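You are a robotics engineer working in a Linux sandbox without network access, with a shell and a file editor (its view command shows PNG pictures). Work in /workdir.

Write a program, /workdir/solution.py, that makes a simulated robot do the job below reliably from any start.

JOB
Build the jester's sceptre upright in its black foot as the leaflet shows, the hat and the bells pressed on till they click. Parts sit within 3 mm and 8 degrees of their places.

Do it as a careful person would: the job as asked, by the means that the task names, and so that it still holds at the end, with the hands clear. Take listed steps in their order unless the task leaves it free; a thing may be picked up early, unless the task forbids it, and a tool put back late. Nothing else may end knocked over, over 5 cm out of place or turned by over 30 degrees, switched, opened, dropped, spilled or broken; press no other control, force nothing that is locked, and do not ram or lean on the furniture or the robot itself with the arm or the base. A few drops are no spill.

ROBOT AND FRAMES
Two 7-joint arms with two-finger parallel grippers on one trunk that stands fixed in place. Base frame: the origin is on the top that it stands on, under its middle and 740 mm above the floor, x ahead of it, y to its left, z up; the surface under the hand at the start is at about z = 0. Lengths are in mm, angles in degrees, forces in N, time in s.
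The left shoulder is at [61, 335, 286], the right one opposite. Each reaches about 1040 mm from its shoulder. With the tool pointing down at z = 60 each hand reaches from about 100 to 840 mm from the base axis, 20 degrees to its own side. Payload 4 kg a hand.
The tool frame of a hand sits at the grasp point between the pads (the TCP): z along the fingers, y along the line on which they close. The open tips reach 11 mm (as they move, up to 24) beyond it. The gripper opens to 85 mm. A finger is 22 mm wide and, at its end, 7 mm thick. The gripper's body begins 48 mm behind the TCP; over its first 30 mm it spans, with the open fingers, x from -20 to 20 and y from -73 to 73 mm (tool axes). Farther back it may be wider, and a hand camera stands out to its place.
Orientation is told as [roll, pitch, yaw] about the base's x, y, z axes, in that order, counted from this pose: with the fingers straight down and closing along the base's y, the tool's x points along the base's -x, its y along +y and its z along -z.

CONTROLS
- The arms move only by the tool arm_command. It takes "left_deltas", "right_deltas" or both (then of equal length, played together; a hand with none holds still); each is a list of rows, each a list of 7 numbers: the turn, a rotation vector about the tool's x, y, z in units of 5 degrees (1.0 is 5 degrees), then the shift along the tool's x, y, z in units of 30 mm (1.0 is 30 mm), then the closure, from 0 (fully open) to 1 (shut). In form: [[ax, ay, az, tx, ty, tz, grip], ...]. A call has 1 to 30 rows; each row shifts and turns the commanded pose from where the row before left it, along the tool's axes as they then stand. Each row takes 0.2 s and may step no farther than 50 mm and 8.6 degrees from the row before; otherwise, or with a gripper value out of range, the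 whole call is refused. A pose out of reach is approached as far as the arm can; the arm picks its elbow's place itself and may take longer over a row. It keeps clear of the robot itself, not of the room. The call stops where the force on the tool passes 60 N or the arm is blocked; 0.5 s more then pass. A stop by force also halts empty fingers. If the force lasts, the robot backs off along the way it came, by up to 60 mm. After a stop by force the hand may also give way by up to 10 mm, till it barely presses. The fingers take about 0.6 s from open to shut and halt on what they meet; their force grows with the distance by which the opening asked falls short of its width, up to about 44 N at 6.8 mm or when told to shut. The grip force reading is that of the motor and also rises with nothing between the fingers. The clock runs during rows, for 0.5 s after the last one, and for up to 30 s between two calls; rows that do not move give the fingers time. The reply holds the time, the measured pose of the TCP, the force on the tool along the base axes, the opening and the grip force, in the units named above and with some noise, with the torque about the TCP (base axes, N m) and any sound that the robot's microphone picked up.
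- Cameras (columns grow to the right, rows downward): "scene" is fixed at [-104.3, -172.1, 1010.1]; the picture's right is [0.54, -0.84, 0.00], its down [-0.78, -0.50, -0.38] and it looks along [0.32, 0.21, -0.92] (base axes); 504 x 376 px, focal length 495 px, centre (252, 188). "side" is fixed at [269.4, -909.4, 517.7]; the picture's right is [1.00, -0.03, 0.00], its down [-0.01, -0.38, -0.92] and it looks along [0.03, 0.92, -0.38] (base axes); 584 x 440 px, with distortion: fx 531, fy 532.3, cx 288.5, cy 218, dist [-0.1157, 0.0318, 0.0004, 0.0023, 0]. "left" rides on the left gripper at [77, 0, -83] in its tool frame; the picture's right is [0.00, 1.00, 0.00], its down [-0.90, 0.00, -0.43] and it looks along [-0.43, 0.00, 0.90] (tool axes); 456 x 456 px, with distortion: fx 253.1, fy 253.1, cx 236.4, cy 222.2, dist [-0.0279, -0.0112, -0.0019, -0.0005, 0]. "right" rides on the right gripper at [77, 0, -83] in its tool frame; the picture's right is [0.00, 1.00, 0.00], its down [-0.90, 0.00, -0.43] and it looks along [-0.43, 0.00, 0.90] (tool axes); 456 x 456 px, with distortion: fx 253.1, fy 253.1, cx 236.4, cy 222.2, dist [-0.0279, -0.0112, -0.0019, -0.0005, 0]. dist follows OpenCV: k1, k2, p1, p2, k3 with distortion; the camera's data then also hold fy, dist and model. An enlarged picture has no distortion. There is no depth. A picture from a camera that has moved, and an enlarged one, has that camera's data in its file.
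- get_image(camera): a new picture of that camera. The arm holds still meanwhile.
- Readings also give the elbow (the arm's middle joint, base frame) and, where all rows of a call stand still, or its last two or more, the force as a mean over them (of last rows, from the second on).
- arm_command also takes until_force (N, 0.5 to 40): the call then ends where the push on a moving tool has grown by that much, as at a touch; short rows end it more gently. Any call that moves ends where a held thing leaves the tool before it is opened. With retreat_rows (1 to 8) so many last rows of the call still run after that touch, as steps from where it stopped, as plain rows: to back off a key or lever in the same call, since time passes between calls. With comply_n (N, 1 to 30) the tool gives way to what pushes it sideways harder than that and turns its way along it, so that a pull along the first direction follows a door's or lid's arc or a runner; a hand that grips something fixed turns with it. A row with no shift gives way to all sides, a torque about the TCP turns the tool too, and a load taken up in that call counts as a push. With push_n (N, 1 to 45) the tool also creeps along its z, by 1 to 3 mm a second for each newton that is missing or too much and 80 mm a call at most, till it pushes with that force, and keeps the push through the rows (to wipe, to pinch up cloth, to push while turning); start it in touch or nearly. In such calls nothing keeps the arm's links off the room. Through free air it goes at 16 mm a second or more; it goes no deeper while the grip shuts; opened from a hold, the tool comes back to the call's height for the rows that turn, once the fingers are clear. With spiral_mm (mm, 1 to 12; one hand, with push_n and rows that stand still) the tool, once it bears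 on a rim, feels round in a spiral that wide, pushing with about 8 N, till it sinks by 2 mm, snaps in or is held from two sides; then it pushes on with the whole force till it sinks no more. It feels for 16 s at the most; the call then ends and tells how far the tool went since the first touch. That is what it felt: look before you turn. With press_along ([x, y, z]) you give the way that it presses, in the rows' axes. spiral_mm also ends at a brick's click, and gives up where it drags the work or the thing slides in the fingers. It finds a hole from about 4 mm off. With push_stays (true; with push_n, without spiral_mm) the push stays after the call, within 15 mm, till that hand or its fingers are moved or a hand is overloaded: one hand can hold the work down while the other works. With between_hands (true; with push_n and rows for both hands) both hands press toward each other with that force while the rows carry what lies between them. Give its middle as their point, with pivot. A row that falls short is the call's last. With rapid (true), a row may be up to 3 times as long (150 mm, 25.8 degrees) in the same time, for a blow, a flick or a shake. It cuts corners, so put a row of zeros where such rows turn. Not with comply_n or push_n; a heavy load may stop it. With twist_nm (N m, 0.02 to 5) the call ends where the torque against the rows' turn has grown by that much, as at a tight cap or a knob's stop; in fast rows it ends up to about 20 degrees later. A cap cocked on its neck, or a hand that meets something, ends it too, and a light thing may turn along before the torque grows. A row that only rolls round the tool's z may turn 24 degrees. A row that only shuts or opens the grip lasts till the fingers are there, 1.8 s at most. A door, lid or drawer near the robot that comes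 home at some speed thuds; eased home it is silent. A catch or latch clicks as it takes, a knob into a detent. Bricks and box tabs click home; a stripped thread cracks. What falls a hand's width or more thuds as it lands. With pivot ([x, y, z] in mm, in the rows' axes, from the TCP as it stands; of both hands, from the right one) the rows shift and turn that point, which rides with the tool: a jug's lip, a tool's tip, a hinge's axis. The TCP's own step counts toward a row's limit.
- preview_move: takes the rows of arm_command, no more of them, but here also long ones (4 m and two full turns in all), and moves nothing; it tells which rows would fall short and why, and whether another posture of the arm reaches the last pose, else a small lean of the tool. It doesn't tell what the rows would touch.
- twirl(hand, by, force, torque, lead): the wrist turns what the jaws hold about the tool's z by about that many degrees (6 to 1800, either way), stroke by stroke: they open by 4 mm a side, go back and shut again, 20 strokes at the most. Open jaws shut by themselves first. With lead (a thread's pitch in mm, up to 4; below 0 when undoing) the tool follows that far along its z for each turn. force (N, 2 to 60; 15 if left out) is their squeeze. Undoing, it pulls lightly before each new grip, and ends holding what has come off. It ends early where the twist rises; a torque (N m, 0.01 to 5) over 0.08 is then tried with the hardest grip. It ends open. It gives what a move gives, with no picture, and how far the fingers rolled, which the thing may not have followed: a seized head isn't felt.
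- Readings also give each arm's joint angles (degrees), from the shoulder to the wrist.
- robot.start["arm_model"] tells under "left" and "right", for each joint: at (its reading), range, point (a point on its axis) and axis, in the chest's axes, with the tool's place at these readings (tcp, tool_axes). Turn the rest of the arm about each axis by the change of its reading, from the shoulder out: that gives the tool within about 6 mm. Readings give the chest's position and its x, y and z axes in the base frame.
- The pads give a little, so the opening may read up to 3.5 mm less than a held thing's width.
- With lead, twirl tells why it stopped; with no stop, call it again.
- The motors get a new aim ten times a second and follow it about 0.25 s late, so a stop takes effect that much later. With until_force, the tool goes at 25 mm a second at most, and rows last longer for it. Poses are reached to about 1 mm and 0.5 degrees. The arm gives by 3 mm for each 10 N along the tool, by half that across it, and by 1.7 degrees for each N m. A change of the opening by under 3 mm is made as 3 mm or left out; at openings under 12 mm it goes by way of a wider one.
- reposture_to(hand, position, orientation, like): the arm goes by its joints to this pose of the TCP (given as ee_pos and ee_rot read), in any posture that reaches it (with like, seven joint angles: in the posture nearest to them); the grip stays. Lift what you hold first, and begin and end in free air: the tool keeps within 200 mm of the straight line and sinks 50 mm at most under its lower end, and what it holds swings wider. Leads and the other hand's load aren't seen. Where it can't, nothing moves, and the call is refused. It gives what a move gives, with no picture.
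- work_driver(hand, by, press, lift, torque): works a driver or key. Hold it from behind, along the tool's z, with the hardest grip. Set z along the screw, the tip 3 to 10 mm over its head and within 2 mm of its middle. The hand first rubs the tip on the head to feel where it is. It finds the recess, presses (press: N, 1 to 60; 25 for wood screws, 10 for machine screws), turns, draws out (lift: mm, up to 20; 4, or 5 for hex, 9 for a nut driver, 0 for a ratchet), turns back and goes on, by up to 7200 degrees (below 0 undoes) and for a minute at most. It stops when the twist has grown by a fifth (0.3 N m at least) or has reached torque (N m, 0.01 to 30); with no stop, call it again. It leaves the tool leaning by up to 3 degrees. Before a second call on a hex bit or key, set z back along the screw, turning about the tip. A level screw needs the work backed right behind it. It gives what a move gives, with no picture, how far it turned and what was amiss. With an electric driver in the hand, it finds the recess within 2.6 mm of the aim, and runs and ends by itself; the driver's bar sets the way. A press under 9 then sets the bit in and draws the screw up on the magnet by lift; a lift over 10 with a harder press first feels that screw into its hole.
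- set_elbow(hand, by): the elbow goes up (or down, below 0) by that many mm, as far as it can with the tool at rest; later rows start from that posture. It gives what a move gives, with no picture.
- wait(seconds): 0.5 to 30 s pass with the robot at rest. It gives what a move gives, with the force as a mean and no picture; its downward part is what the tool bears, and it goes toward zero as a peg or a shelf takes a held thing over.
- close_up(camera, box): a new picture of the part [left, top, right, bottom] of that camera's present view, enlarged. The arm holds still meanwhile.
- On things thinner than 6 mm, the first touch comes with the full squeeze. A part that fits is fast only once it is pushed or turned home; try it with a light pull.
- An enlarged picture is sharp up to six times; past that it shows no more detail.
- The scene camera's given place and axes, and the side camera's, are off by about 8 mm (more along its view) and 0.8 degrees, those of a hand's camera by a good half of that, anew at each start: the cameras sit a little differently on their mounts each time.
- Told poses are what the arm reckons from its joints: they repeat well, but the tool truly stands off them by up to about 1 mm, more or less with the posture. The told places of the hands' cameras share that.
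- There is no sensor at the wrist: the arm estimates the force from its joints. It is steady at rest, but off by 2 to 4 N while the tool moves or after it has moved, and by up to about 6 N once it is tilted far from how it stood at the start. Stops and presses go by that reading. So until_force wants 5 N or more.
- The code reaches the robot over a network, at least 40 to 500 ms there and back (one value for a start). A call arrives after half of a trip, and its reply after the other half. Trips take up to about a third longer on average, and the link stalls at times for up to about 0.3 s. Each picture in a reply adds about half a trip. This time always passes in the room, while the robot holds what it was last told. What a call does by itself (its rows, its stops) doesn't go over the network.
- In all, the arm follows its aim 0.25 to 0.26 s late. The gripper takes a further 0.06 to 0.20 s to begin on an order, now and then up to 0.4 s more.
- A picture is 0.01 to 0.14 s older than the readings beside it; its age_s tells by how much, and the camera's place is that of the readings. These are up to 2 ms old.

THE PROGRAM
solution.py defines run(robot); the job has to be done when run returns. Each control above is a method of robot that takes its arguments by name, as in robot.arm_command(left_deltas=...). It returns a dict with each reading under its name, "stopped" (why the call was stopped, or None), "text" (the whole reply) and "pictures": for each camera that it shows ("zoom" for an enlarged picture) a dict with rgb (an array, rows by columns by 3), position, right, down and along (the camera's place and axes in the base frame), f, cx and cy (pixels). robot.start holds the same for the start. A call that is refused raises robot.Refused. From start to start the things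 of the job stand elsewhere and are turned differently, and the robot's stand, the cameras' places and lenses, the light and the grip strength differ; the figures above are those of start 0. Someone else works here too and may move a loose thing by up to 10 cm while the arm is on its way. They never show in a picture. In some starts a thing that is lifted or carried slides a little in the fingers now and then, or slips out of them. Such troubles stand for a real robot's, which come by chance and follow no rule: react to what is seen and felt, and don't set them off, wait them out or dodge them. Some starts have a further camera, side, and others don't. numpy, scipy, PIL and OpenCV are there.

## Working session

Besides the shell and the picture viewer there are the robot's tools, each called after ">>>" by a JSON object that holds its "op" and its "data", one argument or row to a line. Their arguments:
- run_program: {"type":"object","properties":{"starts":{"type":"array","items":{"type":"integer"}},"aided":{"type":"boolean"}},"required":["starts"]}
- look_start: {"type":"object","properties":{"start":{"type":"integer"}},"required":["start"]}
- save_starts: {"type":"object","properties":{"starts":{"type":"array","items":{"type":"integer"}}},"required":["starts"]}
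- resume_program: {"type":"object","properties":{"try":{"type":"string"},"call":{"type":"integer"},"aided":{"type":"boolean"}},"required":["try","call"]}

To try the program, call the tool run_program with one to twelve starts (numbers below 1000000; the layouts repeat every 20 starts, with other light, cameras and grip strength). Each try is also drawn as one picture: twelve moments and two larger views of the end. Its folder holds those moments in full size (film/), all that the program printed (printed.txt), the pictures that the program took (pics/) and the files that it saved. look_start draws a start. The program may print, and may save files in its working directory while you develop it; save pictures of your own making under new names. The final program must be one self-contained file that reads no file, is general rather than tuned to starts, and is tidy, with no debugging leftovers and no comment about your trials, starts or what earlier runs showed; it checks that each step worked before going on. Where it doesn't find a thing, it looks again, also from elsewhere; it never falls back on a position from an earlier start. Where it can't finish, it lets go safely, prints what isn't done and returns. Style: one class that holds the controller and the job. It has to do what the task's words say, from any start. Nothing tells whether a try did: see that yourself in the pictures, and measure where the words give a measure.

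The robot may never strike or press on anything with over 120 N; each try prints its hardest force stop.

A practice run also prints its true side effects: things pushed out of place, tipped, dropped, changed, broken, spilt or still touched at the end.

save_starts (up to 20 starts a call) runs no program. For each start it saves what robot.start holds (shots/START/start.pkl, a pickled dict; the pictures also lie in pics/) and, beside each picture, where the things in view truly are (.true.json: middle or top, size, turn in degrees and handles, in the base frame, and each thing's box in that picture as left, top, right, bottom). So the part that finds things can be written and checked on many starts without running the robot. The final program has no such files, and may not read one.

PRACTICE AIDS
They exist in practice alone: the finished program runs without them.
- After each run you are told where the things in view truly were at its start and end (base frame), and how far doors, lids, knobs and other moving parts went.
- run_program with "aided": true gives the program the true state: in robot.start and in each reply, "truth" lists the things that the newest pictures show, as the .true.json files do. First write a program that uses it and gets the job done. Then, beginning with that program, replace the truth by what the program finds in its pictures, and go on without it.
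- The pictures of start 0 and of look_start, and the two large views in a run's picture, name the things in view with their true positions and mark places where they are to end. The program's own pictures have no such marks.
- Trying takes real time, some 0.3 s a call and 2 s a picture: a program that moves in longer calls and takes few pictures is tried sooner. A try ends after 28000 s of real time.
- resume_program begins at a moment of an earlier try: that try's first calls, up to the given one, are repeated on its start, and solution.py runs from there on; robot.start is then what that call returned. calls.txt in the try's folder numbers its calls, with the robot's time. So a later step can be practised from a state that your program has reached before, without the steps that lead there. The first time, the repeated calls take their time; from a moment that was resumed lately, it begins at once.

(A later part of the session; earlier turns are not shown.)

```bash
cd /workdir && wc -l src/*.py && cat tools/mk.sh
```

```text
  123 src/a_head.py
  199 src/b_shapes.py
  327 src/c_motion.py
  200 src/d_vision.py
  148 src/e_find.py
  345 src/f_job.py
   69 src/x_collect.py
 1411 total
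cd /workdir; cat src/{a_head,b_shapes,c_motion,d_vision,e_find,f_job}.py > solution.py; [ "$1" = final ] || cat src/x_collect.py >> solution.py; python3 -c "exec(open('solution.py').read())"
```

```bash
cd /workdir && cat src/a_head.py src/b_shapes.py
```

```text
"""Builds the jester's sceptre in its foot.

Lengths are in mm and angles in degrees. Poses are 4 x 4 matrices in the base
frame. A part's frame sits at the middle of its underside with z along its hole
and is unturned when the part stands as the leaflet shows it: the face toward
the robot, the purple horn to the left.
"""
from itertools import product
from types import SimpleNamespace

import cv2
import numpy as np
from scipy import ndimage, optimize
from scipy.spatial.transform import Rotation

HANDS = ("left", "right")
BEADS = ("green bead", "yellow bead", "red bead")
RUFFS = ("lilac ruff", "pink ruff")
BELLS = ("bell 1", "bell 2", "bell 3")
ORDER = ("stick", *BEADS, *RUFFS, "head", "hat", *BELLS)
UP = np.array([0.0, 0.0, 1.0])
DOWN = np.diag([-1.0, 1.0, -1.0, 1.0])

BOARD_TOP = 11.0
BOARD_HALF = np.array([120.0, 290.0])
OPEN = 85.0
TRAVEL_HEIGHT = 325.0
READY = np.array([40.0, 15, 0, 95, 0, 70, 0])
ATTEMPTS = 6
HARDEST_PRESS = 50.0

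# A tint is log(red / green) + i log(blue / green); a hue is its angle, tolerance and least strength.
WOOD = 0.21 - 0.27j
HUES = {"red": (0, 12, 0.5), "pink": (25, 13, 0.45), "purple": (60, 21, 0.3),
        "green": (212, 32, 0.3), "gold": (283, 16, 0.62)}


def frame(position=(0, 0, 0), turn=(0, 0, 0)):
    """The pose with this position and rotation vector."""
    pose = np.eye(4)
    pose[:3, :3] = cv2.Rodrigues(np.radians(np.asarray(turn, float)))[0]
    pose[:3, 3] = position
    return pose


def upright(position=(0, 0, 0), yaw=0.0):
    return frame(position, (0, 0, yaw))


def moved(pose, shift):
    return frame(shift) @ pose


def turned(pose, turn, pivot):
    return frame(pivot, turn) @ moved(pose, -np.asarray(pivot))


def inverse(pose):
    return np.linalg.inv(pose)


def apply(pose, points):
    return np.asarray(points, float) @ pose[:3, :3].T + pose[:3, 3]


def turn_of(pose):
    return Rotation.from_matrix(pose[..., :3, :3]).as_rotvec(degrees=True)


def length(vectors):
    return np.linalg.norm(vectors, axis=-1)


def unit(vectors):
    return vectors / np.maximum(length(vectors), 1e-9)[..., None]


def wrap(angle, period=360.0):
    return (angle + period / 2) % period - period / 2


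def heading(angle):
    """Level unit vectors at these bearings."""
    angle = np.radians(angle)
    return np.stack([np.cos(angle), np.sin(angle), np.zeros_like(angle)], -1)


def bearing(vector):
    return np.degrees(np.arctan2(vector[..., 1], vector[..., 0]))


def swing_to(axis):
    """The shortest turn that takes the vertical to this axis."""
    angle = np.degrees(np.arctan2(length(axis[:2]), axis[2]))
    return heading(bearing(axis) + 90) * angle


def tilt_of(pose):
    return length(swing_to(pose[:3, 2]))


def yaw_of(pose):
    return bearing((frame(turn=-swing_to(pose[:3, 2])) @ pose)[:3, 0])


def finger_reach(gap):
    """How far the fingertips stand beyond the TCP at this opening."""
    return np.interp(gap, [0, 26, 44, 58, 72, OPEN], [24.7, 24.6, 22.9, 20.4, 16.4, 11.5])


def gripper_boxes(gap):
    """Boxes round the fingers, the body and the cameras: (low, high) in the tool frame."""
    tip, side = finger_reach(gap), gap / 2
    finger = [[(-11, side, tip - 7), (11, side + 7.5, tip)],
              [(-11, side, tip - 38), (11, side + 16, tip - 7)],
              [(-19, side, tip - 60), (19, side + 31, tip - 36)],
              [(-20, side, -90), (20, max(66, side + 31), tip - 58)]]
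    mirrored = [[(a[0], -b[1], a[2]), (b[0], -a[1], b[2])] for a, b in finger]
    body = [[(-20, -45, -78), (20, 45, -48)], [(-42, -42, -300), (42, 42, -78)],
            [(40, -20, -130), (107, 20, -75)], [(0, -46, -168), (85, 46, -135)]]
    return np.array(finger + mirrored + body, float)


def ring(z, radius, y=0.0):
    """Points and tangents along a level circle."""
    angles = np.linspace(0, 360, int(np.clip(7 * radius, 24, 110)), endpoint=False)
    return np.c_[radius * heading(angles) + (0, y, z), heading(angles + 90)]


def border(corners, z, count=10):
    """Points and tangents along a level polygon."""
    corners = np.c_[corners, np.full(len(corners), z)]
    sides = np.roll(corners, -1, 0) - corners
    return np.concatenate([np.c_[corners + share * sides, unit(sides)] for share in np.linspace(0.12, 0.88, count)])


def star(outer, inner):
    return (np.tile([outer, inner], 8)[:, None] * heading(np.arange(16) * 22.5))[:, :2]


def square(side):
    return np.array([(1, 1), (-1, 1), (-1, -1), (1, -1)]) * side / 2


def column(low, high, radius, top_radius=None, y=0.0):
    return np.array([0, y, low]), np.array([0, y, high]), radius, top_radius or radius


def ball_ring(count, radius, z, size):
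    return [(*(radius * heading(angle) + z * UP), size) for angle in np.arange(count) * 360 / count]


def shape(middle, size, balls, edges, cones=(), globes=(), prisms=(), width=None):
    """A part as cones, cut globes and prisms with its sharp edges, and balls that enclose it."""
    return SimpleNamespace(middle=middle * UP, size=size, width=width, balls=np.array(balls, float),
                           edges=np.concatenate(edges), cones=cones, globes=globes, prisms=prisms)


def ruff_shape(outer, inner):
    corners = star(outer, inner)
    return shape(3.5, 2 * outer, ball_ring(8, outer - 5, 3.5, 5) + ball_ring(6, inner - 7, 3.5, 7),
                 [border(corners, 7), border(corners, 0), ring(7, 4.3), ring(0, 4.3)],
                 prisms=[(corners, 0, 7)], width=2 * outer)


def mask_edges():
    """Points and tangents along the mask that is painted on the head."""
    around = heading(np.linspace(0, 360, 15))[:, :2]
    rim = np.concatenate([np.linspace(a, b, 12, endpoint=False) for a, b in zip(MASK, MASK[1:])])
    lines = []
    for curve, side in product((rim, (26, 9.5) + around * (11.5, 7), (26, 10) + around * (4.3, 5.5)), (-1, 1)):
        level, rise, _ = heading(curve[:, 1]).T[..., None]
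        points = 21.8 * (level * heading(180 + side * curve[:, 0]) + rise * UP) + 19 * UP
        lines.append(np.c_[points, unit(np.gradient(points, axis=0))])
    return np.concatenate(lines)


def hat_shape():
    cones = [column(1, 14, 17.9), column(14, 18, 17.9, 14.9), column(14, 26, 10, 6.7), column(26, 39.3, 6.7, 4.2)]
    edges = [ring(0, 16.8), ring(1, 17.9), ring(14, 17.9), ring(18, 14.9), ring(0, 4.2)]
    balls = ball_ring(8, 10, 9, 9) + [(0, 0, 28, 8)]
    for _, y, z in PEGS:
        cones += [column(z - 4.7, z, 4.9, y=y), column(z, z + 4.3, 2.2, y=y)]
        edges += [ring(z, 4.9, y), ring(z, 2.2, y), ring(z + 4.3, 2.2, y)]
        balls.append((0, y, z - 1, 7))
    for side in (-1, 1):
        spine = np.array([(7, 18.4, 9), (20, 26.1, 6.4), (38, 31.5, 4)]) * (side, 1, 1)
        cones += [(np.r_[0, a[:2]], np.r_[0, b[:2]], a[2], b[2]) for a, b in zip(spine, spine[1:])]
        balls += [(0, 17 * side, 24, 8), (0, 29 * side, 29, 7)]
    return shape(20, 96, balls, edges, cones, width=36)


def spot(colour, z, inner, outer):
    """Marks of a round patch: one ring that shows the colour and one round it that does not."""
    circle = heading(np.arange(0, 360, 30))
    return [(colour, 1, inner * circle + z * UP), (colour, -1, outer * circle + z * UP)]


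MOUNT = frame((77, 0, -83.4), (0, -25.5, 0)) @ upright(yaw=90)
MASK = [(0, 17.5), (68, 31), (52, 0)]
PEGS = np.array([(0, 0, 44.0), (0, 40, 39.0), (0, -40, 39.0)])
PEG_LENGTH = 5.4
STICK_LENGTH = 204.0
FOOT_HEIGHT = 30.0
SOCKET_FLOOR = 10.0
SEATS = {"green bead": 90.0, "yellow bead": 105.6, "red bead": 121.4, "lilac ruff": 137.3,
         "pink ruff": 144.3, "head": 151.2, "hat": 191.0}
TIP_EDGES = [ring(188, 4), ring(202.6, 3), ring(204.2, 2.05)]
TIP_CONES = [column(170, 188, 4), column(188, 202.6, 3)]
SHAPES = {
    "foot": shape(25, 104, ball_ring(24, 44, 8, 9) + ball_ring(12, 28, 12, 10) + [(0, 0, 14, 20)],
                  [border(square(12.5), 30, 30), ring(29.1, 19.7), ring(22.1, 22), ring(14.4, 51.9)],
                  [column(0, 14.4, 51.9), column(22.1, 29.1, 22, 19.7)]),
    "stand": shape(12, 50, ball_ring(8, 13, 12, 14), [border(square(36), 24)]),
    "stick": shape(102, 204, np.r_[np.linspace((0, 0, 7, 8), (0, 0, 85, 12), 10),
                                   np.linspace((0, 0, 95, 5), (0, 0, 200, 5), 16)],
                   [ring(20, 9), ring(90, 11), ring(90, 4), *TIP_EDGES],
                   [column(20, 85, 9), column(85, 90, 11), column(90, 170, 4), *TIP_CONES], width=8),
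    "tip": shape(196, 40, [(0, 0, 196, 9)], TIP_EDGES, TIP_CONES),
    "handle": shape(150, 110, [(0, 0, 0, 9), (0, 0, 90, 11)], [ring(20, 9), ring(90, 11), ring(90, 4)],
                    [column(20, 85, 9), column(85, 90, 11), column(90, 140, 4)]),
    "tenon": shape(1, 40, [(0, 0, 0, 9)], [border(square(11.8), 1.2, 40)], [column(20, 40, 9)],
                   prisms=[(square(11.8), 1.2, 20)]),
    "lilac ruff": ruff_shape(29.1, 19.2),
    "pink ruff": ruff_shape(23.1, 15.25),
    "head": shape(19, 44, [(0, 0, 19, 22)], [ring(38, 4.45), ring(0, 4.45), mask_edges()],
                  globes=[(19.1, 21.85, 0, 38)], width=44),
    "hat": hat_shape(),
    **dict.fromkeys(BEADS, shape(8, 26, [(0, 0, 8, 13)], [ring(z, r) for z in (0, 16) for r in (4.45, 10.25)],
                                 globes=[(8, 12.9, 0, 16)], width=26)),
    **dict.fromkeys(BELLS, shape(7, 17, [(0, 0, 7, 8.5)], [ring(0, 4.6), ring(0, 2.5), ring(6.15, 8.4), ring(7.35, 8.4)],
                                 globes=[(7, 8.4, 0, 16)], width=17)),
}
MARKS = {
    "foot": [("black", 0.3, ring(18, 44)[::6, :3]), ("black", 0.1, ring(25, 20)[::12, :3]),
             ("wood", 0.6, ring(5, 66)[::5, :3])],
    "stick": spot("purple", 90, 8, 17),
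    "lilac ruff": spot("purple", 7, 15, 35),
    "pink ruff": spot("pink", 7, 12, 29),
    "head": spot("white", 23, 14, 30),
    "hat": [("gold", 0.25, ring(8, 12)[::7, :3]), ("gold", 0.15, np.linspace((0, 0, 28), (0, 0, 40), 5)),
            ("purple", 0.3, np.linspace((0, 18, 25), (0, 38, 32), 8)),
            ("green", 0.3, np.linspace((0, -18, 25), (0, -38, 32), 8))],
    "green bead": spot("green", 9, 10, 19),
    "red bead": spot("red", 9, 10, 19),
    "yellow bead": spot("gold", 9, 11, 19),
    **dict.fromkeys(BELLS, spot("gold", 8, 5, 12.5)),
}


def resting_poses(name):
    """The ways in which a part may rest over a point of the board."""
    if name == "hat":
        ways = np.eye(4), frame(22.2 * UP, (0, 113.5, 0)), frame(22.2 * UP, (0, -113.5, 0))
        return [[upright(yaw=yaw) @ way for yaw in range(0, 360, 8)] for way in ways]
    return [[frame((8 if name in RUFFS else 4 if name == "stick" else 0) * UP)]]


def is_inside(part, points):
    """Which points, in the part's frame, lie within its body."""
    inside, z = np.zeros(points.shape[:-1], bool), points[..., 2]
    for a, b, first, last in part.cones:
        along, height = (points - a) @ unit(b - a), length(b - a)
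        aside = length(points - a - along[..., None] * unit(b - a))
        inside |= (along > 0.05) & (along < height - 0.05) & (aside < first + (last - first) * along / height - 0.1)
    for middle, radius, low, high in part.globes:
        inside |= (length(points - middle * UP) < radius - 0.05) & (z > low + 0.05) & (z < high - 0.05)
    for corners, low, high in part.prisms:
        sector = ((bearing(points) - bearing(corners[0])) // (360 / len(corners))).astype(int) % len(corners)
        side, offset = (np.roll(corners, -1, 0) - corners)[sector], points[..., :2] - corners[sector]
        depth = (side[..., 0] * offset[..., 1] - side[..., 1] * offset[..., 0]) / length(side)
        inside |= (depth > 0.1) & (z > low + 0.05) & (z < high - 0.05)
    return inside


def outline(part, eye):
    """Points and tangents of the edges and contours seen from this place, in the part's frame."""
    lines = [part.edges]
    for a, b, first, last in part.cones:
        axis = unit(b - a)
        aside = eye - a - (eye - a) @ axis * axis
        facing = (first + (last - first) * (eye - a) @ axis / length(b - a)) / max(length(aside), 1e-6)
        for side in (-1, 1) if abs(facing) < 0.97 else ():
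            out = facing * unit(aside) + side * np.sqrt(1 - facing ** 2) * np.cross(axis, unit(aside))
            start, run = a + first * out, b - a + (last - first) * out
            count = int(np.clip(length(np.cross(run, unit(eye - a))), 1, 20))
            shares = (np.arange(count) + 0.5) / count
            lines.append(np.c_[start + np.outer(shares, run), np.tile(unit(run), (count, 1))])
    for middle, radius, low, high in part.globes:
        sight = eye - middle * UP
        forward = radius ** 2 / length(sight)
        circle, facing = ring(forward, np.sqrt(radius ** 2 - forward ** 2)), frame(middle * UP, swing_to(sight))
        circle = np.c_[apply(facing, circle[:, :3]), circle[:, 3:] @ facing[:3, :3].T]
        lines.append(circle[(circle[:, 2] > low) & (circle[:, 2] < high)])
    lines = np.concatenate(lines)
    steps = np.r_[0.7, 1.5, np.arange(2.5, part.size, 2.0)]
    rays = lines[:, None, :3] + steps[:, None] * unit(eye - lines[:, :3])[:, None]
    return lines[~is_inside(part, rays).any(1)]


class SceptreBuilder:
    """Drives both arms and their cameras through the leaflet's steps."""

    def __init__(self, robot):
        self.robot = robot
        self.reply = robot.start
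        self.arms = robot.start["arm_model"]
        self.offset = {hand: np.zeros(3) for hand in HANDS}
        self.aim = {hand: self.tool(hand) for hand in HANDS}
        self.closure = dict.fromkeys(HANDS, 0.0)
        self.cameras = {name: self.view(name, robot.start["pictures"][name]) for name in HANDS}
        self.correction = {name: np.eye(4) for name in self.cameras}
        self.calibrated = set()
        self.board = None
        self.places = {}
        self.built = []
        self.finished = []
        self.held = None
        self.at_work = None
        self.clicked = False
        self.dice = np.random.default_rng(0)
```

```bash
cd /workdir && cat src/c_motion.py src/d_vision.py
```

```text
    # ---- Readings and plain moves ----

    def tool(self, hand):
        """The measured pose of the TCP, reckoned as the hand's camera reckons its own."""
        turn = Rotation.from_euler("xyz", self.reply[hand + "_ee_rot"], degrees=True)
        return frame(self.reply[hand + "_ee_pos"] + self.offset[hand], turn.as_rotvec(degrees=True)) @ DOWN

    def gap(self, hand):
        return self.reply[hand + "_finger_gap"]

    def force(self, hand):
        return np.array(self.reply[hand + "_wrist_force"])

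    def joints(self, hand):
        return np.array(self.reply[hand + "_joint angles"])

    def note(self, reply):
        """Keeps a reply's readings and any click that it reports."""
        self.reply = reply
        for line in reply["text"].splitlines():
            if line.startswith("heard") and ("snap" in line or "click" in line):
                self.clicked = True

    def rows(self, hand, poses):
        steps = [inverse(a) @ b for a, b in zip([self.aim[hand], *poses], poses)]
        return [[*map(float, turn_of(step) / 5), *map(float, step[:3, 3] / 30), self.closure[hand]]
                for step in steps]

    def play(self, hand, poses, **options):
        """Takes the tool through closely spaced poses; False if it was stopped on the way."""
        for first in range(0, len(poses), 30):
            batch = poses[first:first + 30]
            self.note(self.robot.arm_command(**{hand + "_deltas": self.rows(hand, batch)}, **options))
            stopped = bool(self.reply["stopped"]) or "out of reach" in self.reply["text"]
            miss = inverse(batch[-1]) @ self.tool(hand)
            astray = length(miss[:3, 3]) > 1.8 or length(turn_of(miss)) > 0.9
            self.aim[hand] = self.tool(hand) if stopped or astray else batch[-1]
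            if stopped:
                return False
        return True

    def slide(self, hand, goal, step=15.0, **options):
        """Moves straight to a pose; False if it was stopped on the way."""
        start = self.aim[hand]
        change = inverse(start) @ goal
        shift, turn = change[:3, 3], turn_of(change)
        count = int(max(length(shift) / step, length(turn) / 6)) + 1
        poses = [start @ frame(shift * share, turn * share) for share in np.arange(1, count + 1) / count]
        return self.play(hand, poses + [goal], **options)

    def settle(self, hand, goal, within=0.35):
        """Works the measured pose close to the goal against the joints' friction."""
        for _ in range(6):
            now = self.tool(hand)
            shift, turn = goal[:3, 3] - now[:3, 3], turn_of(goal @ inverse(now))
            point = self.held.grasp[:3, 3] if self.holds(hand) else (0, 0, 20)
            miss = (apply(goal, point) - apply(now, point)) * (1, 1, 0.5)
            if length(miss) < within and length(turn) < 0.6:
                break
            turn = turn * 0.6 * (length(turn) > 0.3)
            shift = apply(goal, point) - apply(turned(now, turn, now[:3, 3]), point)
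            self.slide(hand, moved(turned(self.aim[hand], turn, now[:3, 3]), 0.7 * shift))
        self.aim[hand] = goal

    def set_jaws(self, hand, gap):
        closure = float(np.clip(1 - gap / OPEN, 0, 1))
        if abs(closure - self.closure[hand]) > 0.005:
            self.closure[hand] = closure
            self.play(hand, [self.aim[hand]] * 2)

    def holds(self, hand):
        return self.held is not None and self.held.hand == hand

    # ---- What the arms can reach and what they would touch ----

    def kinematics(self, hand, angles):
        """Tool poses, joint places and joint axes for rows of joint angles."""
        model = self.arms[hand]
        chain = np.tile(frame(self.reply["chest position"]), (len(angles), 1, 1))
        places, axes = [], []
        for point, axis, zero, angle in zip(model["point"], model["axis"], model["at"], angles.T):
            places.append(chain[:, :3, :3] @ point + chain[:, :3, 3])
            axes.append(chain[:, :3, :3] @ axis)
            link = np.tile(np.eye(4), (len(angles), 1, 1))
            link[:, :3, :3] = Rotation.from_rotvec(np.outer(angle - zero, axis), degrees=True).as_matrix()
            link[:, :3, 3] = point - link[:, :3, :3] @ point
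            chain = chain @ link
        tool = frame(model["tcp"])
        tool[:3, :3] = np.transpose(model["tool_axes"])
        return chain @ tool, np.stack(places, 1), np.stack(axes, 1)

    def stand(self, hand):
        """Where the arm's first axis meets the table."""
        return np.array(self.arms[hand]["point"][0]) * (1, 1, 0)

    def to_polar(self, hand, pose):
        """A tool pose as radius and bearing from the arm's stand, height, swing and yaw."""
        offset, flipped = pose[:3, 3] - self.stand(hand), pose @ DOWN
        return np.array([length(offset[:2]), bearing(offset), offset[2],
                         *swing_to(flipped[:3, 2])[:2], yaw_of(flipped)])

    def from_polar(self, hand, polar):
        poses = np.tile(np.eye(4), (len(polar), 1, 1))
        swing = Rotation.from_rotvec(polar[:, 3:] * (1, 1, 0), degrees=True)
        poses[:, :3, :3] = (swing * Rotation.from_rotvec(polar[:, 3:] * UP, degrees=True)).as_matrix()
        poses[:, :3, 3] = self.stand(hand) + polar[:, :1] * heading(polar[:, 1]) + polar[:, 2:3] * UP
        return poses @ DOWN

    def rehearse(self, hand, angles, paths, elbow_up=False):
        """Follows polar paths with the least joint motion, as the arm does, or with the elbow kept up.

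        Gives each path's strain (0 is easy, over 100 is out of reach) and its joint places.
        """
        angles = np.tile(angles, (len(paths), 1))
        low, high = np.transpose(self.arms[hand]["range"])
        comfort = np.array([30, 20, 30, 8, 30, 20, 35])
        strain, trace = np.zeros(len(paths)), []
        for polar in np.swapaxes(paths, 0, 1):
            goal = self.from_polar(hand, polar)
            for _ in range(3):
                pose, places, axes = self.kinematics(hand, angles)
                miss = np.c_[(goal - pose)[:, :3, 3] / 300, np.radians(turn_of(goal @ inverse(pose)))]
                moves = np.concatenate([np.cross(axes, pose[:, None, :3, 3] - places) / 300, axes], 2)
                moves[:, 2] *= not elbow_up
                weights = np.linalg.solve(np.swapaxes(moves, 1, 2) @ moves + 1e-3 * np.eye(6), miss[..., None])
                angles = angles + np.clip(np.degrees(moves @ weights)[..., 0], -25, 25)
            room = np.minimum(angles - low, high - angles)
            now = 60 * np.sum(np.maximum(1 - room / comfort, 0) ** 2, 1)
            now += 60 * np.maximum(1 - np.abs(angles[:, 5]) / 20, 0) + np.maximum(35 - angles[:, 3], 0)
            now += 0.7 * np.maximum(np.abs(angles[:, 2]) - 60, 0)
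            strain = np.maximum(strain, now * min(len(trace) / 4, 1) ** 2
                                + 1000 * ((length(miss) > 0.02) | (room.min(1) < -0.5)))
            trace.append(places)
        return (strain + now) / 2, np.stack(trace, 1)

    def strain(self, hand, poses):
        """How hard each pose is to reach from the arm's usual posture, its links' room counted."""
        start = self.to_polar(hand, self.kinematics(hand, READY[None])[0][0])
        goals = np.array([self.to_polar(hand, pose) for pose in poses])
        goals[:, 5] = start[5] + wrap(goals[:, 5] - start[5])
        other_way = goals.copy()
        other_way[:, 5] -= 360 * np.sign(goals[:, 5] - start[5])
        shares = np.linspace(0, 1, 13)[1:, None]
        paths = start + shares * (np.r_[goals, other_way] - start)[:, None]
        strain, places = self.rehearse(hand, READY, paths, elbow_up=True)
        strain += 4 * np.maximum(30 - self.link_room(places[:, -1], self.obstacles(hand)), 0)
        return strain.reshape(2, -1).min(0)

    def obstacles(self, hand, ignore=()):
        """Balls (x, y, z, radius) round the parts, the camera pole and the other arm where it rests."""
        balls = [[(10, 0, 50, 65), (20, 0, 95, 55)], np.linspace((10, 0, 120, 35), (-120, 0, 600, 35), 14)]
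        for name, pose in self.places.items():
            if name not in ignore and not (self.held and self.held.name == name):
                balls.append(self.balls(name, pose))
        other = HANDS[hand == "left"]
        tool, places, _ = self.kinematics(other, self.joints(other)[None])
        corners = [self.stand(other), *places[0, [1, 3, 5]], apply(tool[0], (0, 0, -50))]
        if self.at_work != other:
            balls += [np.linspace([*a, 55], [*b, 55], 10) for a, b in zip(corners, corners[1:])]
        balls.append(np.linspace([*self.stand(hand), 50], [*self.stand(hand) + 300 * UP, 55], 8))
        return np.concatenate(balls)

    def balls(self, name, pose):
        balls = SHAPES[name].balls
        return np.c_[apply(pose, balls[:, :3]), balls[:, 3]]

    def surroundings_room(self, points):
        """Distance from the leaflet leaning behind the board and from what stands beside it.

        Until the board is found, the hands keep high and near.
        """
        if self.board is None:
            return np.minimum(points[..., 2] - 240, 570 - points[..., 0])
        x, y, z = np.moveaxis(points - self.board, -1, 0)
        behind = np.minimum((BOARD_HALF[0] + 20 + 0.67 * z - x) * 0.83, BOARD_HALF[0] + 235 - x)
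        beside = np.maximum(BOARD_HALF[1] + 40 - np.abs(y), z - np.where(x > 90, 115, 50))
        return np.minimum(behind, beside)

    def link_room(self, places, balls):
        """Free room round the forearm and wrist, for rows of joint places."""
        points = np.concatenate([np.linspace(places[:, 3], places[:, 5], 8, axis=1),
                                 np.linspace(places[:, 5], places[:, 6], 5, axis=1)], 1)
        room = (length(points[:, :, None] - balls[:, :3]) - balls[:, 3]).min(2)
        return np.minimum(room, np.minimum(self.surroundings_room(points), points[..., 2])).min(1) - 48

    def hand_room(self, pose, gap, balls):
        """Free room round the gripper; its bulky parts count as 4 mm larger."""
        boxes = gripper_boxes(gap)
        local = apply(inverse(pose), balls[:, :3])[:, None]
        outside = np.maximum(boxes[:, 0] - local, local - boxes[:, 1])
        room = length(np.maximum(outside, 0)) + np.minimum(outside.max(2), 0) - balls[:, 3:]
        picks = np.indices((2, 2, 2)).reshape(3, -1).T
        corners = apply(pose, boxes[:, picks, np.arange(3)])
        bulky = boxes[:, 1, 0] > 11
        return min((room - 4 * bulky).min(), self.surroundings_room(corners).min(),
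                   corners[bulky, :, 2].min() - BOARD_TOP)

    def room(self, hand, pose, balls):
        """Free room round the gripper as it is now and round the part that it carries."""
        room = self.hand_room(pose, self.gap(hand), balls)
        if self.holds(hand):
            load = self.balls(self.held.name, pose @ self.held.grasp)[:, None]
            room = min(room, (length(load[..., :3] - balls[:, :3]) - load[..., 3] - balls[:, 3]).min(),
                       self.surroundings_room(load[..., :3]).min() - 10, load[..., 2].min() - BOARD_TOP)
        return room

    def easiest(self, hand, poses, costs, least_room=8.0, ignore=()):
        """The pose with the least cost, strain and want of room."""
        poses, costs, balls = np.array(poses), np.array(costs, float), self.obstacles(hand, ignore)
        best, lowest = None, 250.0
        for batch in np.array_split(np.argsort(costs), len(costs) // 48 + 1):
            if len(batch) == 0 or costs[batch[0]] > lowest:
                break
            room = np.array([self.room(hand, pose, balls) for pose in poses[batch]])
            total = costs[batch] + self.strain(hand, poses[batch]) + np.maximum(20 - room, 0)
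            total[room < least_room] = np.inf
            if total.min() < lowest:
                best, lowest = poses[batch[total.argmin()]], total.min()
        if best is None:
            raise RuntimeError(f"the {hand} hand has no room there")
        return best

    # ---- Moves through free air ----

    def routes(self, hand, goal, scatter):
        """Polar paths to a pose, turning either way round: direct, or over the top by scattered corners."""
        start, end = self.to_polar(hand, self.aim[hand]), self.to_polar(hand, goal)
        near = start[5] + wrap(end[5] - start[5])
        routes = []
        for end[5] in (near, near - 360 * np.sign(near - start[5])):
            routes.append(np.array([start, end]))
            for height in np.unique(np.maximum([0, 170, TRAVEL_HEIGHT, TRAVEL_HEIGHT + 60], max(start[2], end[2]))):
                reach = np.sqrt(max(705 ** 2 - (height + 25) ** 2, 400 ** 2))
                first, last = (np.r_[min(polar[0], reach), polar[1], height, polar[3:]] for polar in (start, end))
                half = (first + last) / 2
                for middle in (half, np.r_[330, half[1:]], np.r_[330, first[1:]], np.r_[330, last[1:]],
                               np.r_[first[:3], last[3:]], np.r_[last[:3], first[3:]],
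                               np.r_[last[:3], 0, 0, last[5]], np.r_[first[:3], 0, 0, first[5]]):
                    shake = scatter * self.dice.normal(0, (50, 7, 30, 5, 5, 20), (3, 6))
                    routes.append(np.array([start, *(shake + [first, middle, last]), end]))
        return [self.pace(route) for route in routes]

    @staticmethod
    def pace(corners):
        """Splits a polar route into rows that start and end gently."""
        path = []
        for a, b in zip(corners, corners[1:]):
            change = b - a
            way = length(change[:3] * (1, np.radians(max(a[0], b[0])), 1))
            rows = max(way / 42, (length(change[3:5]) + abs(change[5])) / 8)
            if rows > 1e-3:
                speeds = np.r_[0.4, np.ones(int(np.ceil(max(rows - 0.8, 0)))), 0.4]
                path.extend(a + np.outer(np.cumsum(speeds) / speeds.sum(), change))
        return np.array(path + [corners[-1]])

    def find_route(self, hand, goal):
        """A short, easy route that keeps clear of everything, as poses; None if there is none."""
        balls, start = self.obstacles(hand), self.to_polar(hand, self.aim[hand])
        ends = [(pose[:2, 3], self.room(hand, pose, balls) - 1.5) for pose in (self.aim[hand], goal)]
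        best, lowest = None, 300.0
        for scatter in (0, 0.5, 1, 1, 1.5):
            paths = self.routes(hand, goal, scatter)
            coarse = np.array([path[np.linspace(0, len(path) - 1, 30).round().astype(int)] for path in paths])
            strain, places = self.rehearse(hand, self.joints(hand), coarse)
            costs = strain + [len(path) for path in paths]
            for index in np.argsort(costs, kind="stable"):
                if costs[index] >= lowest:
                    break
                links = self.link_room(places[index], balls)
                cost = costs[index] + 3 * max(min(25, links[0], links[-1]) - links.min(), 0) + max(20 - links[-1], 0)
                if cost >= lowest or links.min() < min(5, links[0] - 1) or strain[index] > 100:
                    continue
                path = np.repeat(np.r_[[start], paths[index]], 2, 0)
                squeeze = 0.0
                for pose in self.from_polar(hand, (path[2:] + path[1:-1]) / 2):
                    room = self.room(hand, pose, balls)
                    wanted = min(16, *(free + 0.03 * length(pose[:2, 3] - end) for end, free in ends))
                    squeeze = max(squeeze, 8 * (wanted - room) if room >= min(wanted, 5) else np.inf)
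                    if cost + squeeze >= lowest:
                        break
                else:
                    if strain[index] < 2 or self.previewed(hand, self.from_polar(hand, coarse[index])):
                        best, lowest = list(self.from_polar(hand, paths[index])), cost + squeeze
            if best is not None and lowest < len(best) + strain.min() + 25:
                break
        return best

    def previewed(self, hand, poses):
        """Whether the robot itself expects to reach all these poses."""
        return "short" not in self.robot.preview_move(**{hand + "_deltas": self.rows(hand, poses)})["text"]

    def travel(self, hand, goal):
        """Takes the tool to a pose in free air, the other arm out of the way and the elbow up."""
        other = HANDS[hand == "left"]
        if self.at_work == other:
            self.park(other)
        poses = self.find_route(hand, goal) if abs(self.joints(hand)[2]) < 75 else None
        if poses is None:
            self.park(hand)
            poses = self.find_route(hand, goal)
        self.at_work = hand
        if poses is None:
            raise RuntimeError(f"the {hand} hand finds no clear way")
        if not self.play(hand, poses):
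            raise RuntimeError(f"the {hand} hand was stopped on its way")
        if abs(np.prod(np.sin(np.radians(self.joints(hand)[1:3])))) > 0.2:
            self.note(self.robot.set_elbow(hand=hand, by=200))
            self.aim[hand] = self.tool(hand)

    def park(self, hand):
        """Swings the arm out to its own side and restores its usual posture there."""
        side = 1 if hand == "left" else -1
        yaw = yaw_of(self.aim[hand] @ DOWN) - bearing(self.aim[hand][:3, 3] - self.stand(hand))
        for out, turn in product((55, 25, 0), (np.clip(yaw % 360, 70, 290), 180)):
            polar = np.array([[370, angle * side, TRAVEL_HEIGHT + 30, 0, 0, angle * side + turn] for angle in (out, 55)])
            reached, home = self.from_polar(hand, polar)
            poses = self.find_route(hand, reached)
            if poses is not None:
                break
        if poses is None or not self.play(hand, poses):
            raise RuntimeError(f"the {hand} hand cannot draw back")
        self.at_work = None
        posture = np.array([-55.0, 10, 0, 90, 0, 80, side * (180 - turn)])
        if np.abs(self.joints(hand) - posture).max() > 25:
            self.note(self.robot.reposture_to(hand=hand, position=home[:3, 3].tolist(), like=posture.tolist(),
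                                              orientation=[0.0, 0.0, float(wrap(polar[1, 5]))]))
            self.aim[hand] = self.tool(hand)
    # ---- Pictures ----

    def view(self, camera, picture):
        """A picture with its camera's told pose and lens, and the tool's pose at that moment."""
        pose = frame(picture["position"])
        axes = np.transpose([picture[key] for key in ("right", "down", "along")])
        pose[:3, :3] = Rotation.from_matrix(axes).as_matrix()
        tool = pose @ inverse(MOUNT)
        change = (tool - self.tool(camera))[:3, 3]
        self.offset[camera] += change
        self.aim[camera] = moved(self.aim[camera], change)
        return SimpleNamespace(
            camera=camera, rgb=picture["rgb"], pose=pose, tool=tool, gap=self.gap(camera), slopes=None, colours=None,
            focal=np.array([picture["f"], picture.get("fy", picture["f"])]),
            centre=np.array([picture["cx"], picture["cy"]]) - 0.5,
            lens=np.array(picture.get("dist", np.zeros(5))), size=np.array(picture["rgb"].shape[1::-1]))

    def eye(self, view):
        """The camera's pose as calibrated."""
        return view.pose @ self.correction[view.camera]

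    def project(self, view, points, eye=None):
        local = apply(inverse(self.eye(view) if eye is None else eye), points)
        x, y = np.moveaxis(np.clip(local[..., :2] / np.maximum(local[..., 2:], 1), -1.3, 1.3), -1, 0)
        k1, k2, p1, p2, k3 = view.lens
        r2 = x * x + y * y
        radial = 1 + r2 * (k1 + r2 * (k2 + r2 * k3))
        return np.stack([x * radial + 2 * p1 * x * y + p2 * (r2 + 2 * x * x),
                         y * radial + 2 * p2 * x * y + p1 * (r2 + 2 * y * y)], -1) * view.focal + view.centre

    def in_sight(self, view, points, margin=3):
        """Which points are in the picture and not behind the camera's own gripper."""
        pixels = self.project(view, points)
        seen = np.all((pixels > margin) & (pixels < view.size - 1 - margin), -1)
        origin = apply(inverse(view.tool), self.eye(view)[:3, 3])
        rays = apply(inverse(view.tool), points) - origin + 1e-9
        for low, high in gripper_boxes(view.gap)[:9]:
            a, b = (low - 0.5 - origin) / rays, (high + 0.5 - origin) / rays
            enter, leave = np.minimum(a, b).max(-1), np.maximum(a, b).min(-1)
            seen &= (enter > leave) | (enter > 1) | (leave < 0)
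        return seen

    def picture(self, camera):
        picture = self.robot.get_image(camera=camera)["pictures"][camera]
        return self.view(camera, picture)

    def close_up(self, camera, points, margin):
        """An enlarged picture of these points with so many mm round them."""
        whole, points = self.cameras[camera], np.atleast_2d(points)
        eye = self.tool(camera) @ MOUNT @ self.correction[camera]
        pixels = self.project(whole, points, eye)
        half = np.ptp(pixels, axis=0).max() / 2 + margin * whole.focal[0] / apply(inverse(eye), points)[:, 2].min()
        half = np.clip(half, whole.size.min() / 12, whole.size.min() / 2 - 1)
        middle = np.clip((pixels.min(0) + pixels.max(0)) / 2, half, whole.size - half)
        reply = self.robot.close_up(camera=camera, box=[int(v) for v in (*(middle - half), *(middle + half))])
        return self.view(camera, reply["pictures"]["zoom"])

    def picture_of(self, camera, name, pose, margin=12):
        balls = self.balls(name, pose)
        return self.close_up(camera, balls[:, :3], balls[:, 3].max() + margin)

    def look_at(self, hand, point, away, span=25.0, like=None):
        """Brings a hand's camera about so far away from a point, to see it and a span round it."""
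        eye, mount = point + away, MOUNT @ self.correction[hand]
        limit = np.tan(np.radians(40) - np.arctan(span / length(away)))
        start = yaw_of((self.aim[hand] if like is None else like) @ DOWN)
        sideways = heading(bearing(eye - self.stand(hand)) - 90)
        shifts = [np.zeros(3), 70 * UP, *(way * heading(angle) + rise * UP for angle in range(0, 360, 60)
                                          for way, rise in ((35, 0), (75, 0), (75, 90)))]
        poses, costs = [], []
        for lean, turn in product((0, 15, -15), range(-180, 180, 15)):
            pose = frame(turn=lean * sideways) @ upright(yaw=start + turn) @ DOWN
            camera = pose @ mount
            for shift in shifts:
                x, y, z = (point - eye - shift) @ camera[:3, :3]
                if abs(x) < limit * z and -limit * z < y < 0.06 * z:
                    poses.append(moved(pose, eye + shift - camera[:3, 3]))
                    costs.append(abs(turn) / 10 + abs(lean) * 2 + length(shift))
        self.travel(hand, self.easiest(hand, poses, costs))

    # ---- Fitting a part's outline to pictures ----

    @staticmethod
    def slopes(view):
        """The picture's colour gradients as a structure tensor (xx, yy, xy)."""
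        if view.slopes is None:
            rgb = view.rgb.astype(np.float32)
            lab = cv2.cvtColor(rgb / max(np.percentile(rgb, 97) * 1.3, 150, rgb.max()), cv2.COLOR_RGB2Lab)
            lab = cv2.GaussianBlur(lab * np.float32([1, 1.6, 1.6]), (0, 0), 1.1)
            dx, dy = (cv2.Sobel(lab, cv2.CV_32F, 1 - k, k, scale=1 / 8) for k in (0, 1))
            view.slopes = np.dstack([(dx * dx).sum(2), (dy * dy).sum(2), (dx * dy).sum(2)])
        return view.slopes

    def trace(self, view, name, pose):
        """The part's visible outline: points in its own frame, their pixels and the normals there."""
        lines = outline(SHAPES[name], apply(inverse(pose), self.eye(view)[:3, 3]))
        lines = lines[self.in_sight(view, apply(pose, lines[:, :3]))]
        pixels = self.project(view, apply(pose, lines[:, :3]))
        along = unit(self.project(view, apply(pose, lines[:, :3] + 0.1 * lines[:, 3:])) - pixels)
        return lines[:, :3], pixels, along[:, ::-1] * (1, -1)

    def best_shift(self, view, pixels, normals, reach):
        """The shift in pixels that lays an outline on the most edges that run its way."""
        xx, yy, xy = np.moveaxis(cv2.GaussianBlur(self.slopes(view), (0, 0), 1.0), 2, 0)
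        grain = cv2.GaussianBlur(np.dstack([xx - yy, 2 * xy]) / (xx + yy + 1.0)[..., None], (0, 0), 1.5)
        steps = np.arange(-int(reach / 2), int(reach / 2) + 1) * 2
        shifts = np.stack(np.meshgrid(steps, steps), -1).reshape(-1, 2)
        found = cv2.remap(grain, np.float32(shifts[:, None] + pixels), None, cv2.INTER_NEAREST)
        wanted = np.c_[normals[:, 0] ** 2 - normals[:, 1] ** 2, 2 * normals.prod(1)]
        return shifts[np.argmax((found * wanted).sum((1, 2)) * (1 - 0.1 * (length(shifts) / reach) ** 2))]

    def nearest_edges(self, view, pixels, normals, reach):
        """How far along its normal each outline point finds an edge, and how clear that is (0 to 1)."""
        steps = np.arange(-reach - 1, reach + 2)
        spots = np.float32(pixels[:, None] + steps[:, None] * normals[:, None])
        xx, yy, xy = np.moveaxis(cv2.remap(self.slopes(view), spots, None, cv2.INTER_LINEAR), 2, 0)
        nx, ny = normals.T[..., None]
        across = nx * nx * xx + ny * ny * yy + 2 * nx * ny * xy
        strength = np.sqrt(np.maximum(across - 2 * (xx + yy - across), 0))
        before, here, after = strength[:, :-2], strength[:, 1:-1], strength[:, 2:]
        clarity = here ** 2 / (here ** 2 + 1.0) * (here > before) * (here >= after)
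        offset = steps[1:-1] + 0.5 * (after - before) / np.maximum(2 * here - before - after, 1e-6)
        best = np.argmax(clarity * np.exp(-0.5 * (steps[1:-1] / reach) ** 2), 1)
        pick = np.arange(len(pixels)), best
        return np.clip(offset[pick], -reach, reach), clarity[pick]

    def align(self, name, pose, views, play, slack=8.0, axes=np.eye(3)):
        """Fits a part's pose to its edges in the views; gives it with the share of its outline found.

        play is how far the pose may be off along and about the three axes, slack how far to search.
        """
        start, middle = pose, apply(pose, SHAPES[name].middle)
        spread, state, score = np.maximum(play, 1e-4), np.zeros(6), 0.0

        def unpack(values):
            shift, turn = np.reshape(values * spread, (2, 3)) @ axes.T
            return moved(turned(start, turn, middle), shift)

        def misses(values):
            placed = unpack(values)
            return np.concatenate([((self.project(view, apply(placed, points)) - goals) * normals).sum(1)
                                   for view, points, goals, normals, _ in matches])

        for reach in (0, 10, 6, 4, 3, 2):
            matches = []
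            for view in views:
                points, pixels, normals = self.trace(view, name, pose)
                if len(points) < 10:
                    continue
                if reach:
                    offsets, clarity = self.nearest_edges(view, pixels, normals, reach)
                    goals = pixels + offsets[:, None] * normals
                else:
                    scale = view.focal[0] / length(middle - self.eye(view)[:3, 3])
                    goals = pixels + self.best_shift(view, pixels, normals, np.clip(slack * scale, 2, 120))
                    clarity = np.ones(len(points))
                matches.append((view, points, goals, normals, clarity))
            if not matches:
                return start, 0.0
            clarity = np.concatenate([match[4] for match in matches])
            for _ in range(4):
                miss = misses(state)
                slope = np.transpose([(misses(state + nudge) - miss) / nudge.max() for nudge in np.diag(0.01 / spread)])
                weight = 0.2 * clarity / (1 + (miss / (0.4 * reach or 100)) ** 2) ** 2 / (reach or 20)
                state -= np.linalg.solve(slope.T * weight @ slope + np.eye(6), slope.T @ (weight * miss) + state)
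            score = np.mean((clarity > 0.25) & (np.abs(misses(state)) < 1.3))
            pose = unpack(state)
        return pose, score

    def align_turned(self, name, pose, turns, *fit):
        """The best of several fits, begun with the part turned about its hole by each of these angles."""
        fits = [self.align(name, pose @ upright(yaw=turn), *fit) for turn in turns]
        return fits[np.argmax([score - abs(turn) / 1000 for (_, score), turn in zip(fits, turns)])]

    def calibrate(self, hand):
        """Finds how the hand's camera really sits, and the foot's place, from views round the foot."""
        socket, sightings = frame(FOOT_HEIGHT * UP), []
        middle = (self.places["foot"] @ socket)[:3, 3]
        for turn, aside, height in ((90, 0, 270), (90, 70, 155), (180, 0, 155), (270, 70, 155), (270, 0, 270)):
            yaw = bearing(middle - self.stand(hand)) + turn
            self.look_at(hand, middle, height * UP - aside * heading(yaw), like=upright(yaw=yaw) @ DOWN)
            view = self.picture_of(hand, "foot", self.places["foot"], 6)
            pose, score = self.align("foot", self.places["foot"], [view], (9, 9, 5, 0.5, 0.5, 3), 22)
            if score > 0.5:
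                sightings.append((view.pose, inverse(self.eye(view)) @ pose @ socket))
        if len(sightings) < 3:
            raise RuntimeError(f"the {hand} camera does not see the foot")

        def unpack(values):
            return frame(values[:3], values[3:6]), upright((*values[6:8], BOARD_TOP), values[8])

        def misses(values):
            correction, foot = unpack(values)
            errors = np.array([inverse(foot @ socket) @ camera @ correction @ seen for camera, seen in sightings])
            return np.r_[(errors[:, :3, 3] / (0.4, 0.4, 0.7)).ravel(), (turn_of(errors) / (1, 1, 0.3)).ravel(),
                         values[:3] / 5, values[3:6] / 0.3]

        best = optimize.least_squares(misses, np.r_[np.zeros(6), self.places["foot"][:2, 3], 0], loss="soft_l1")
        self.correction[hand], self.places["foot"] = unpack(best.x)
        self.calibrated.add(hand)
```

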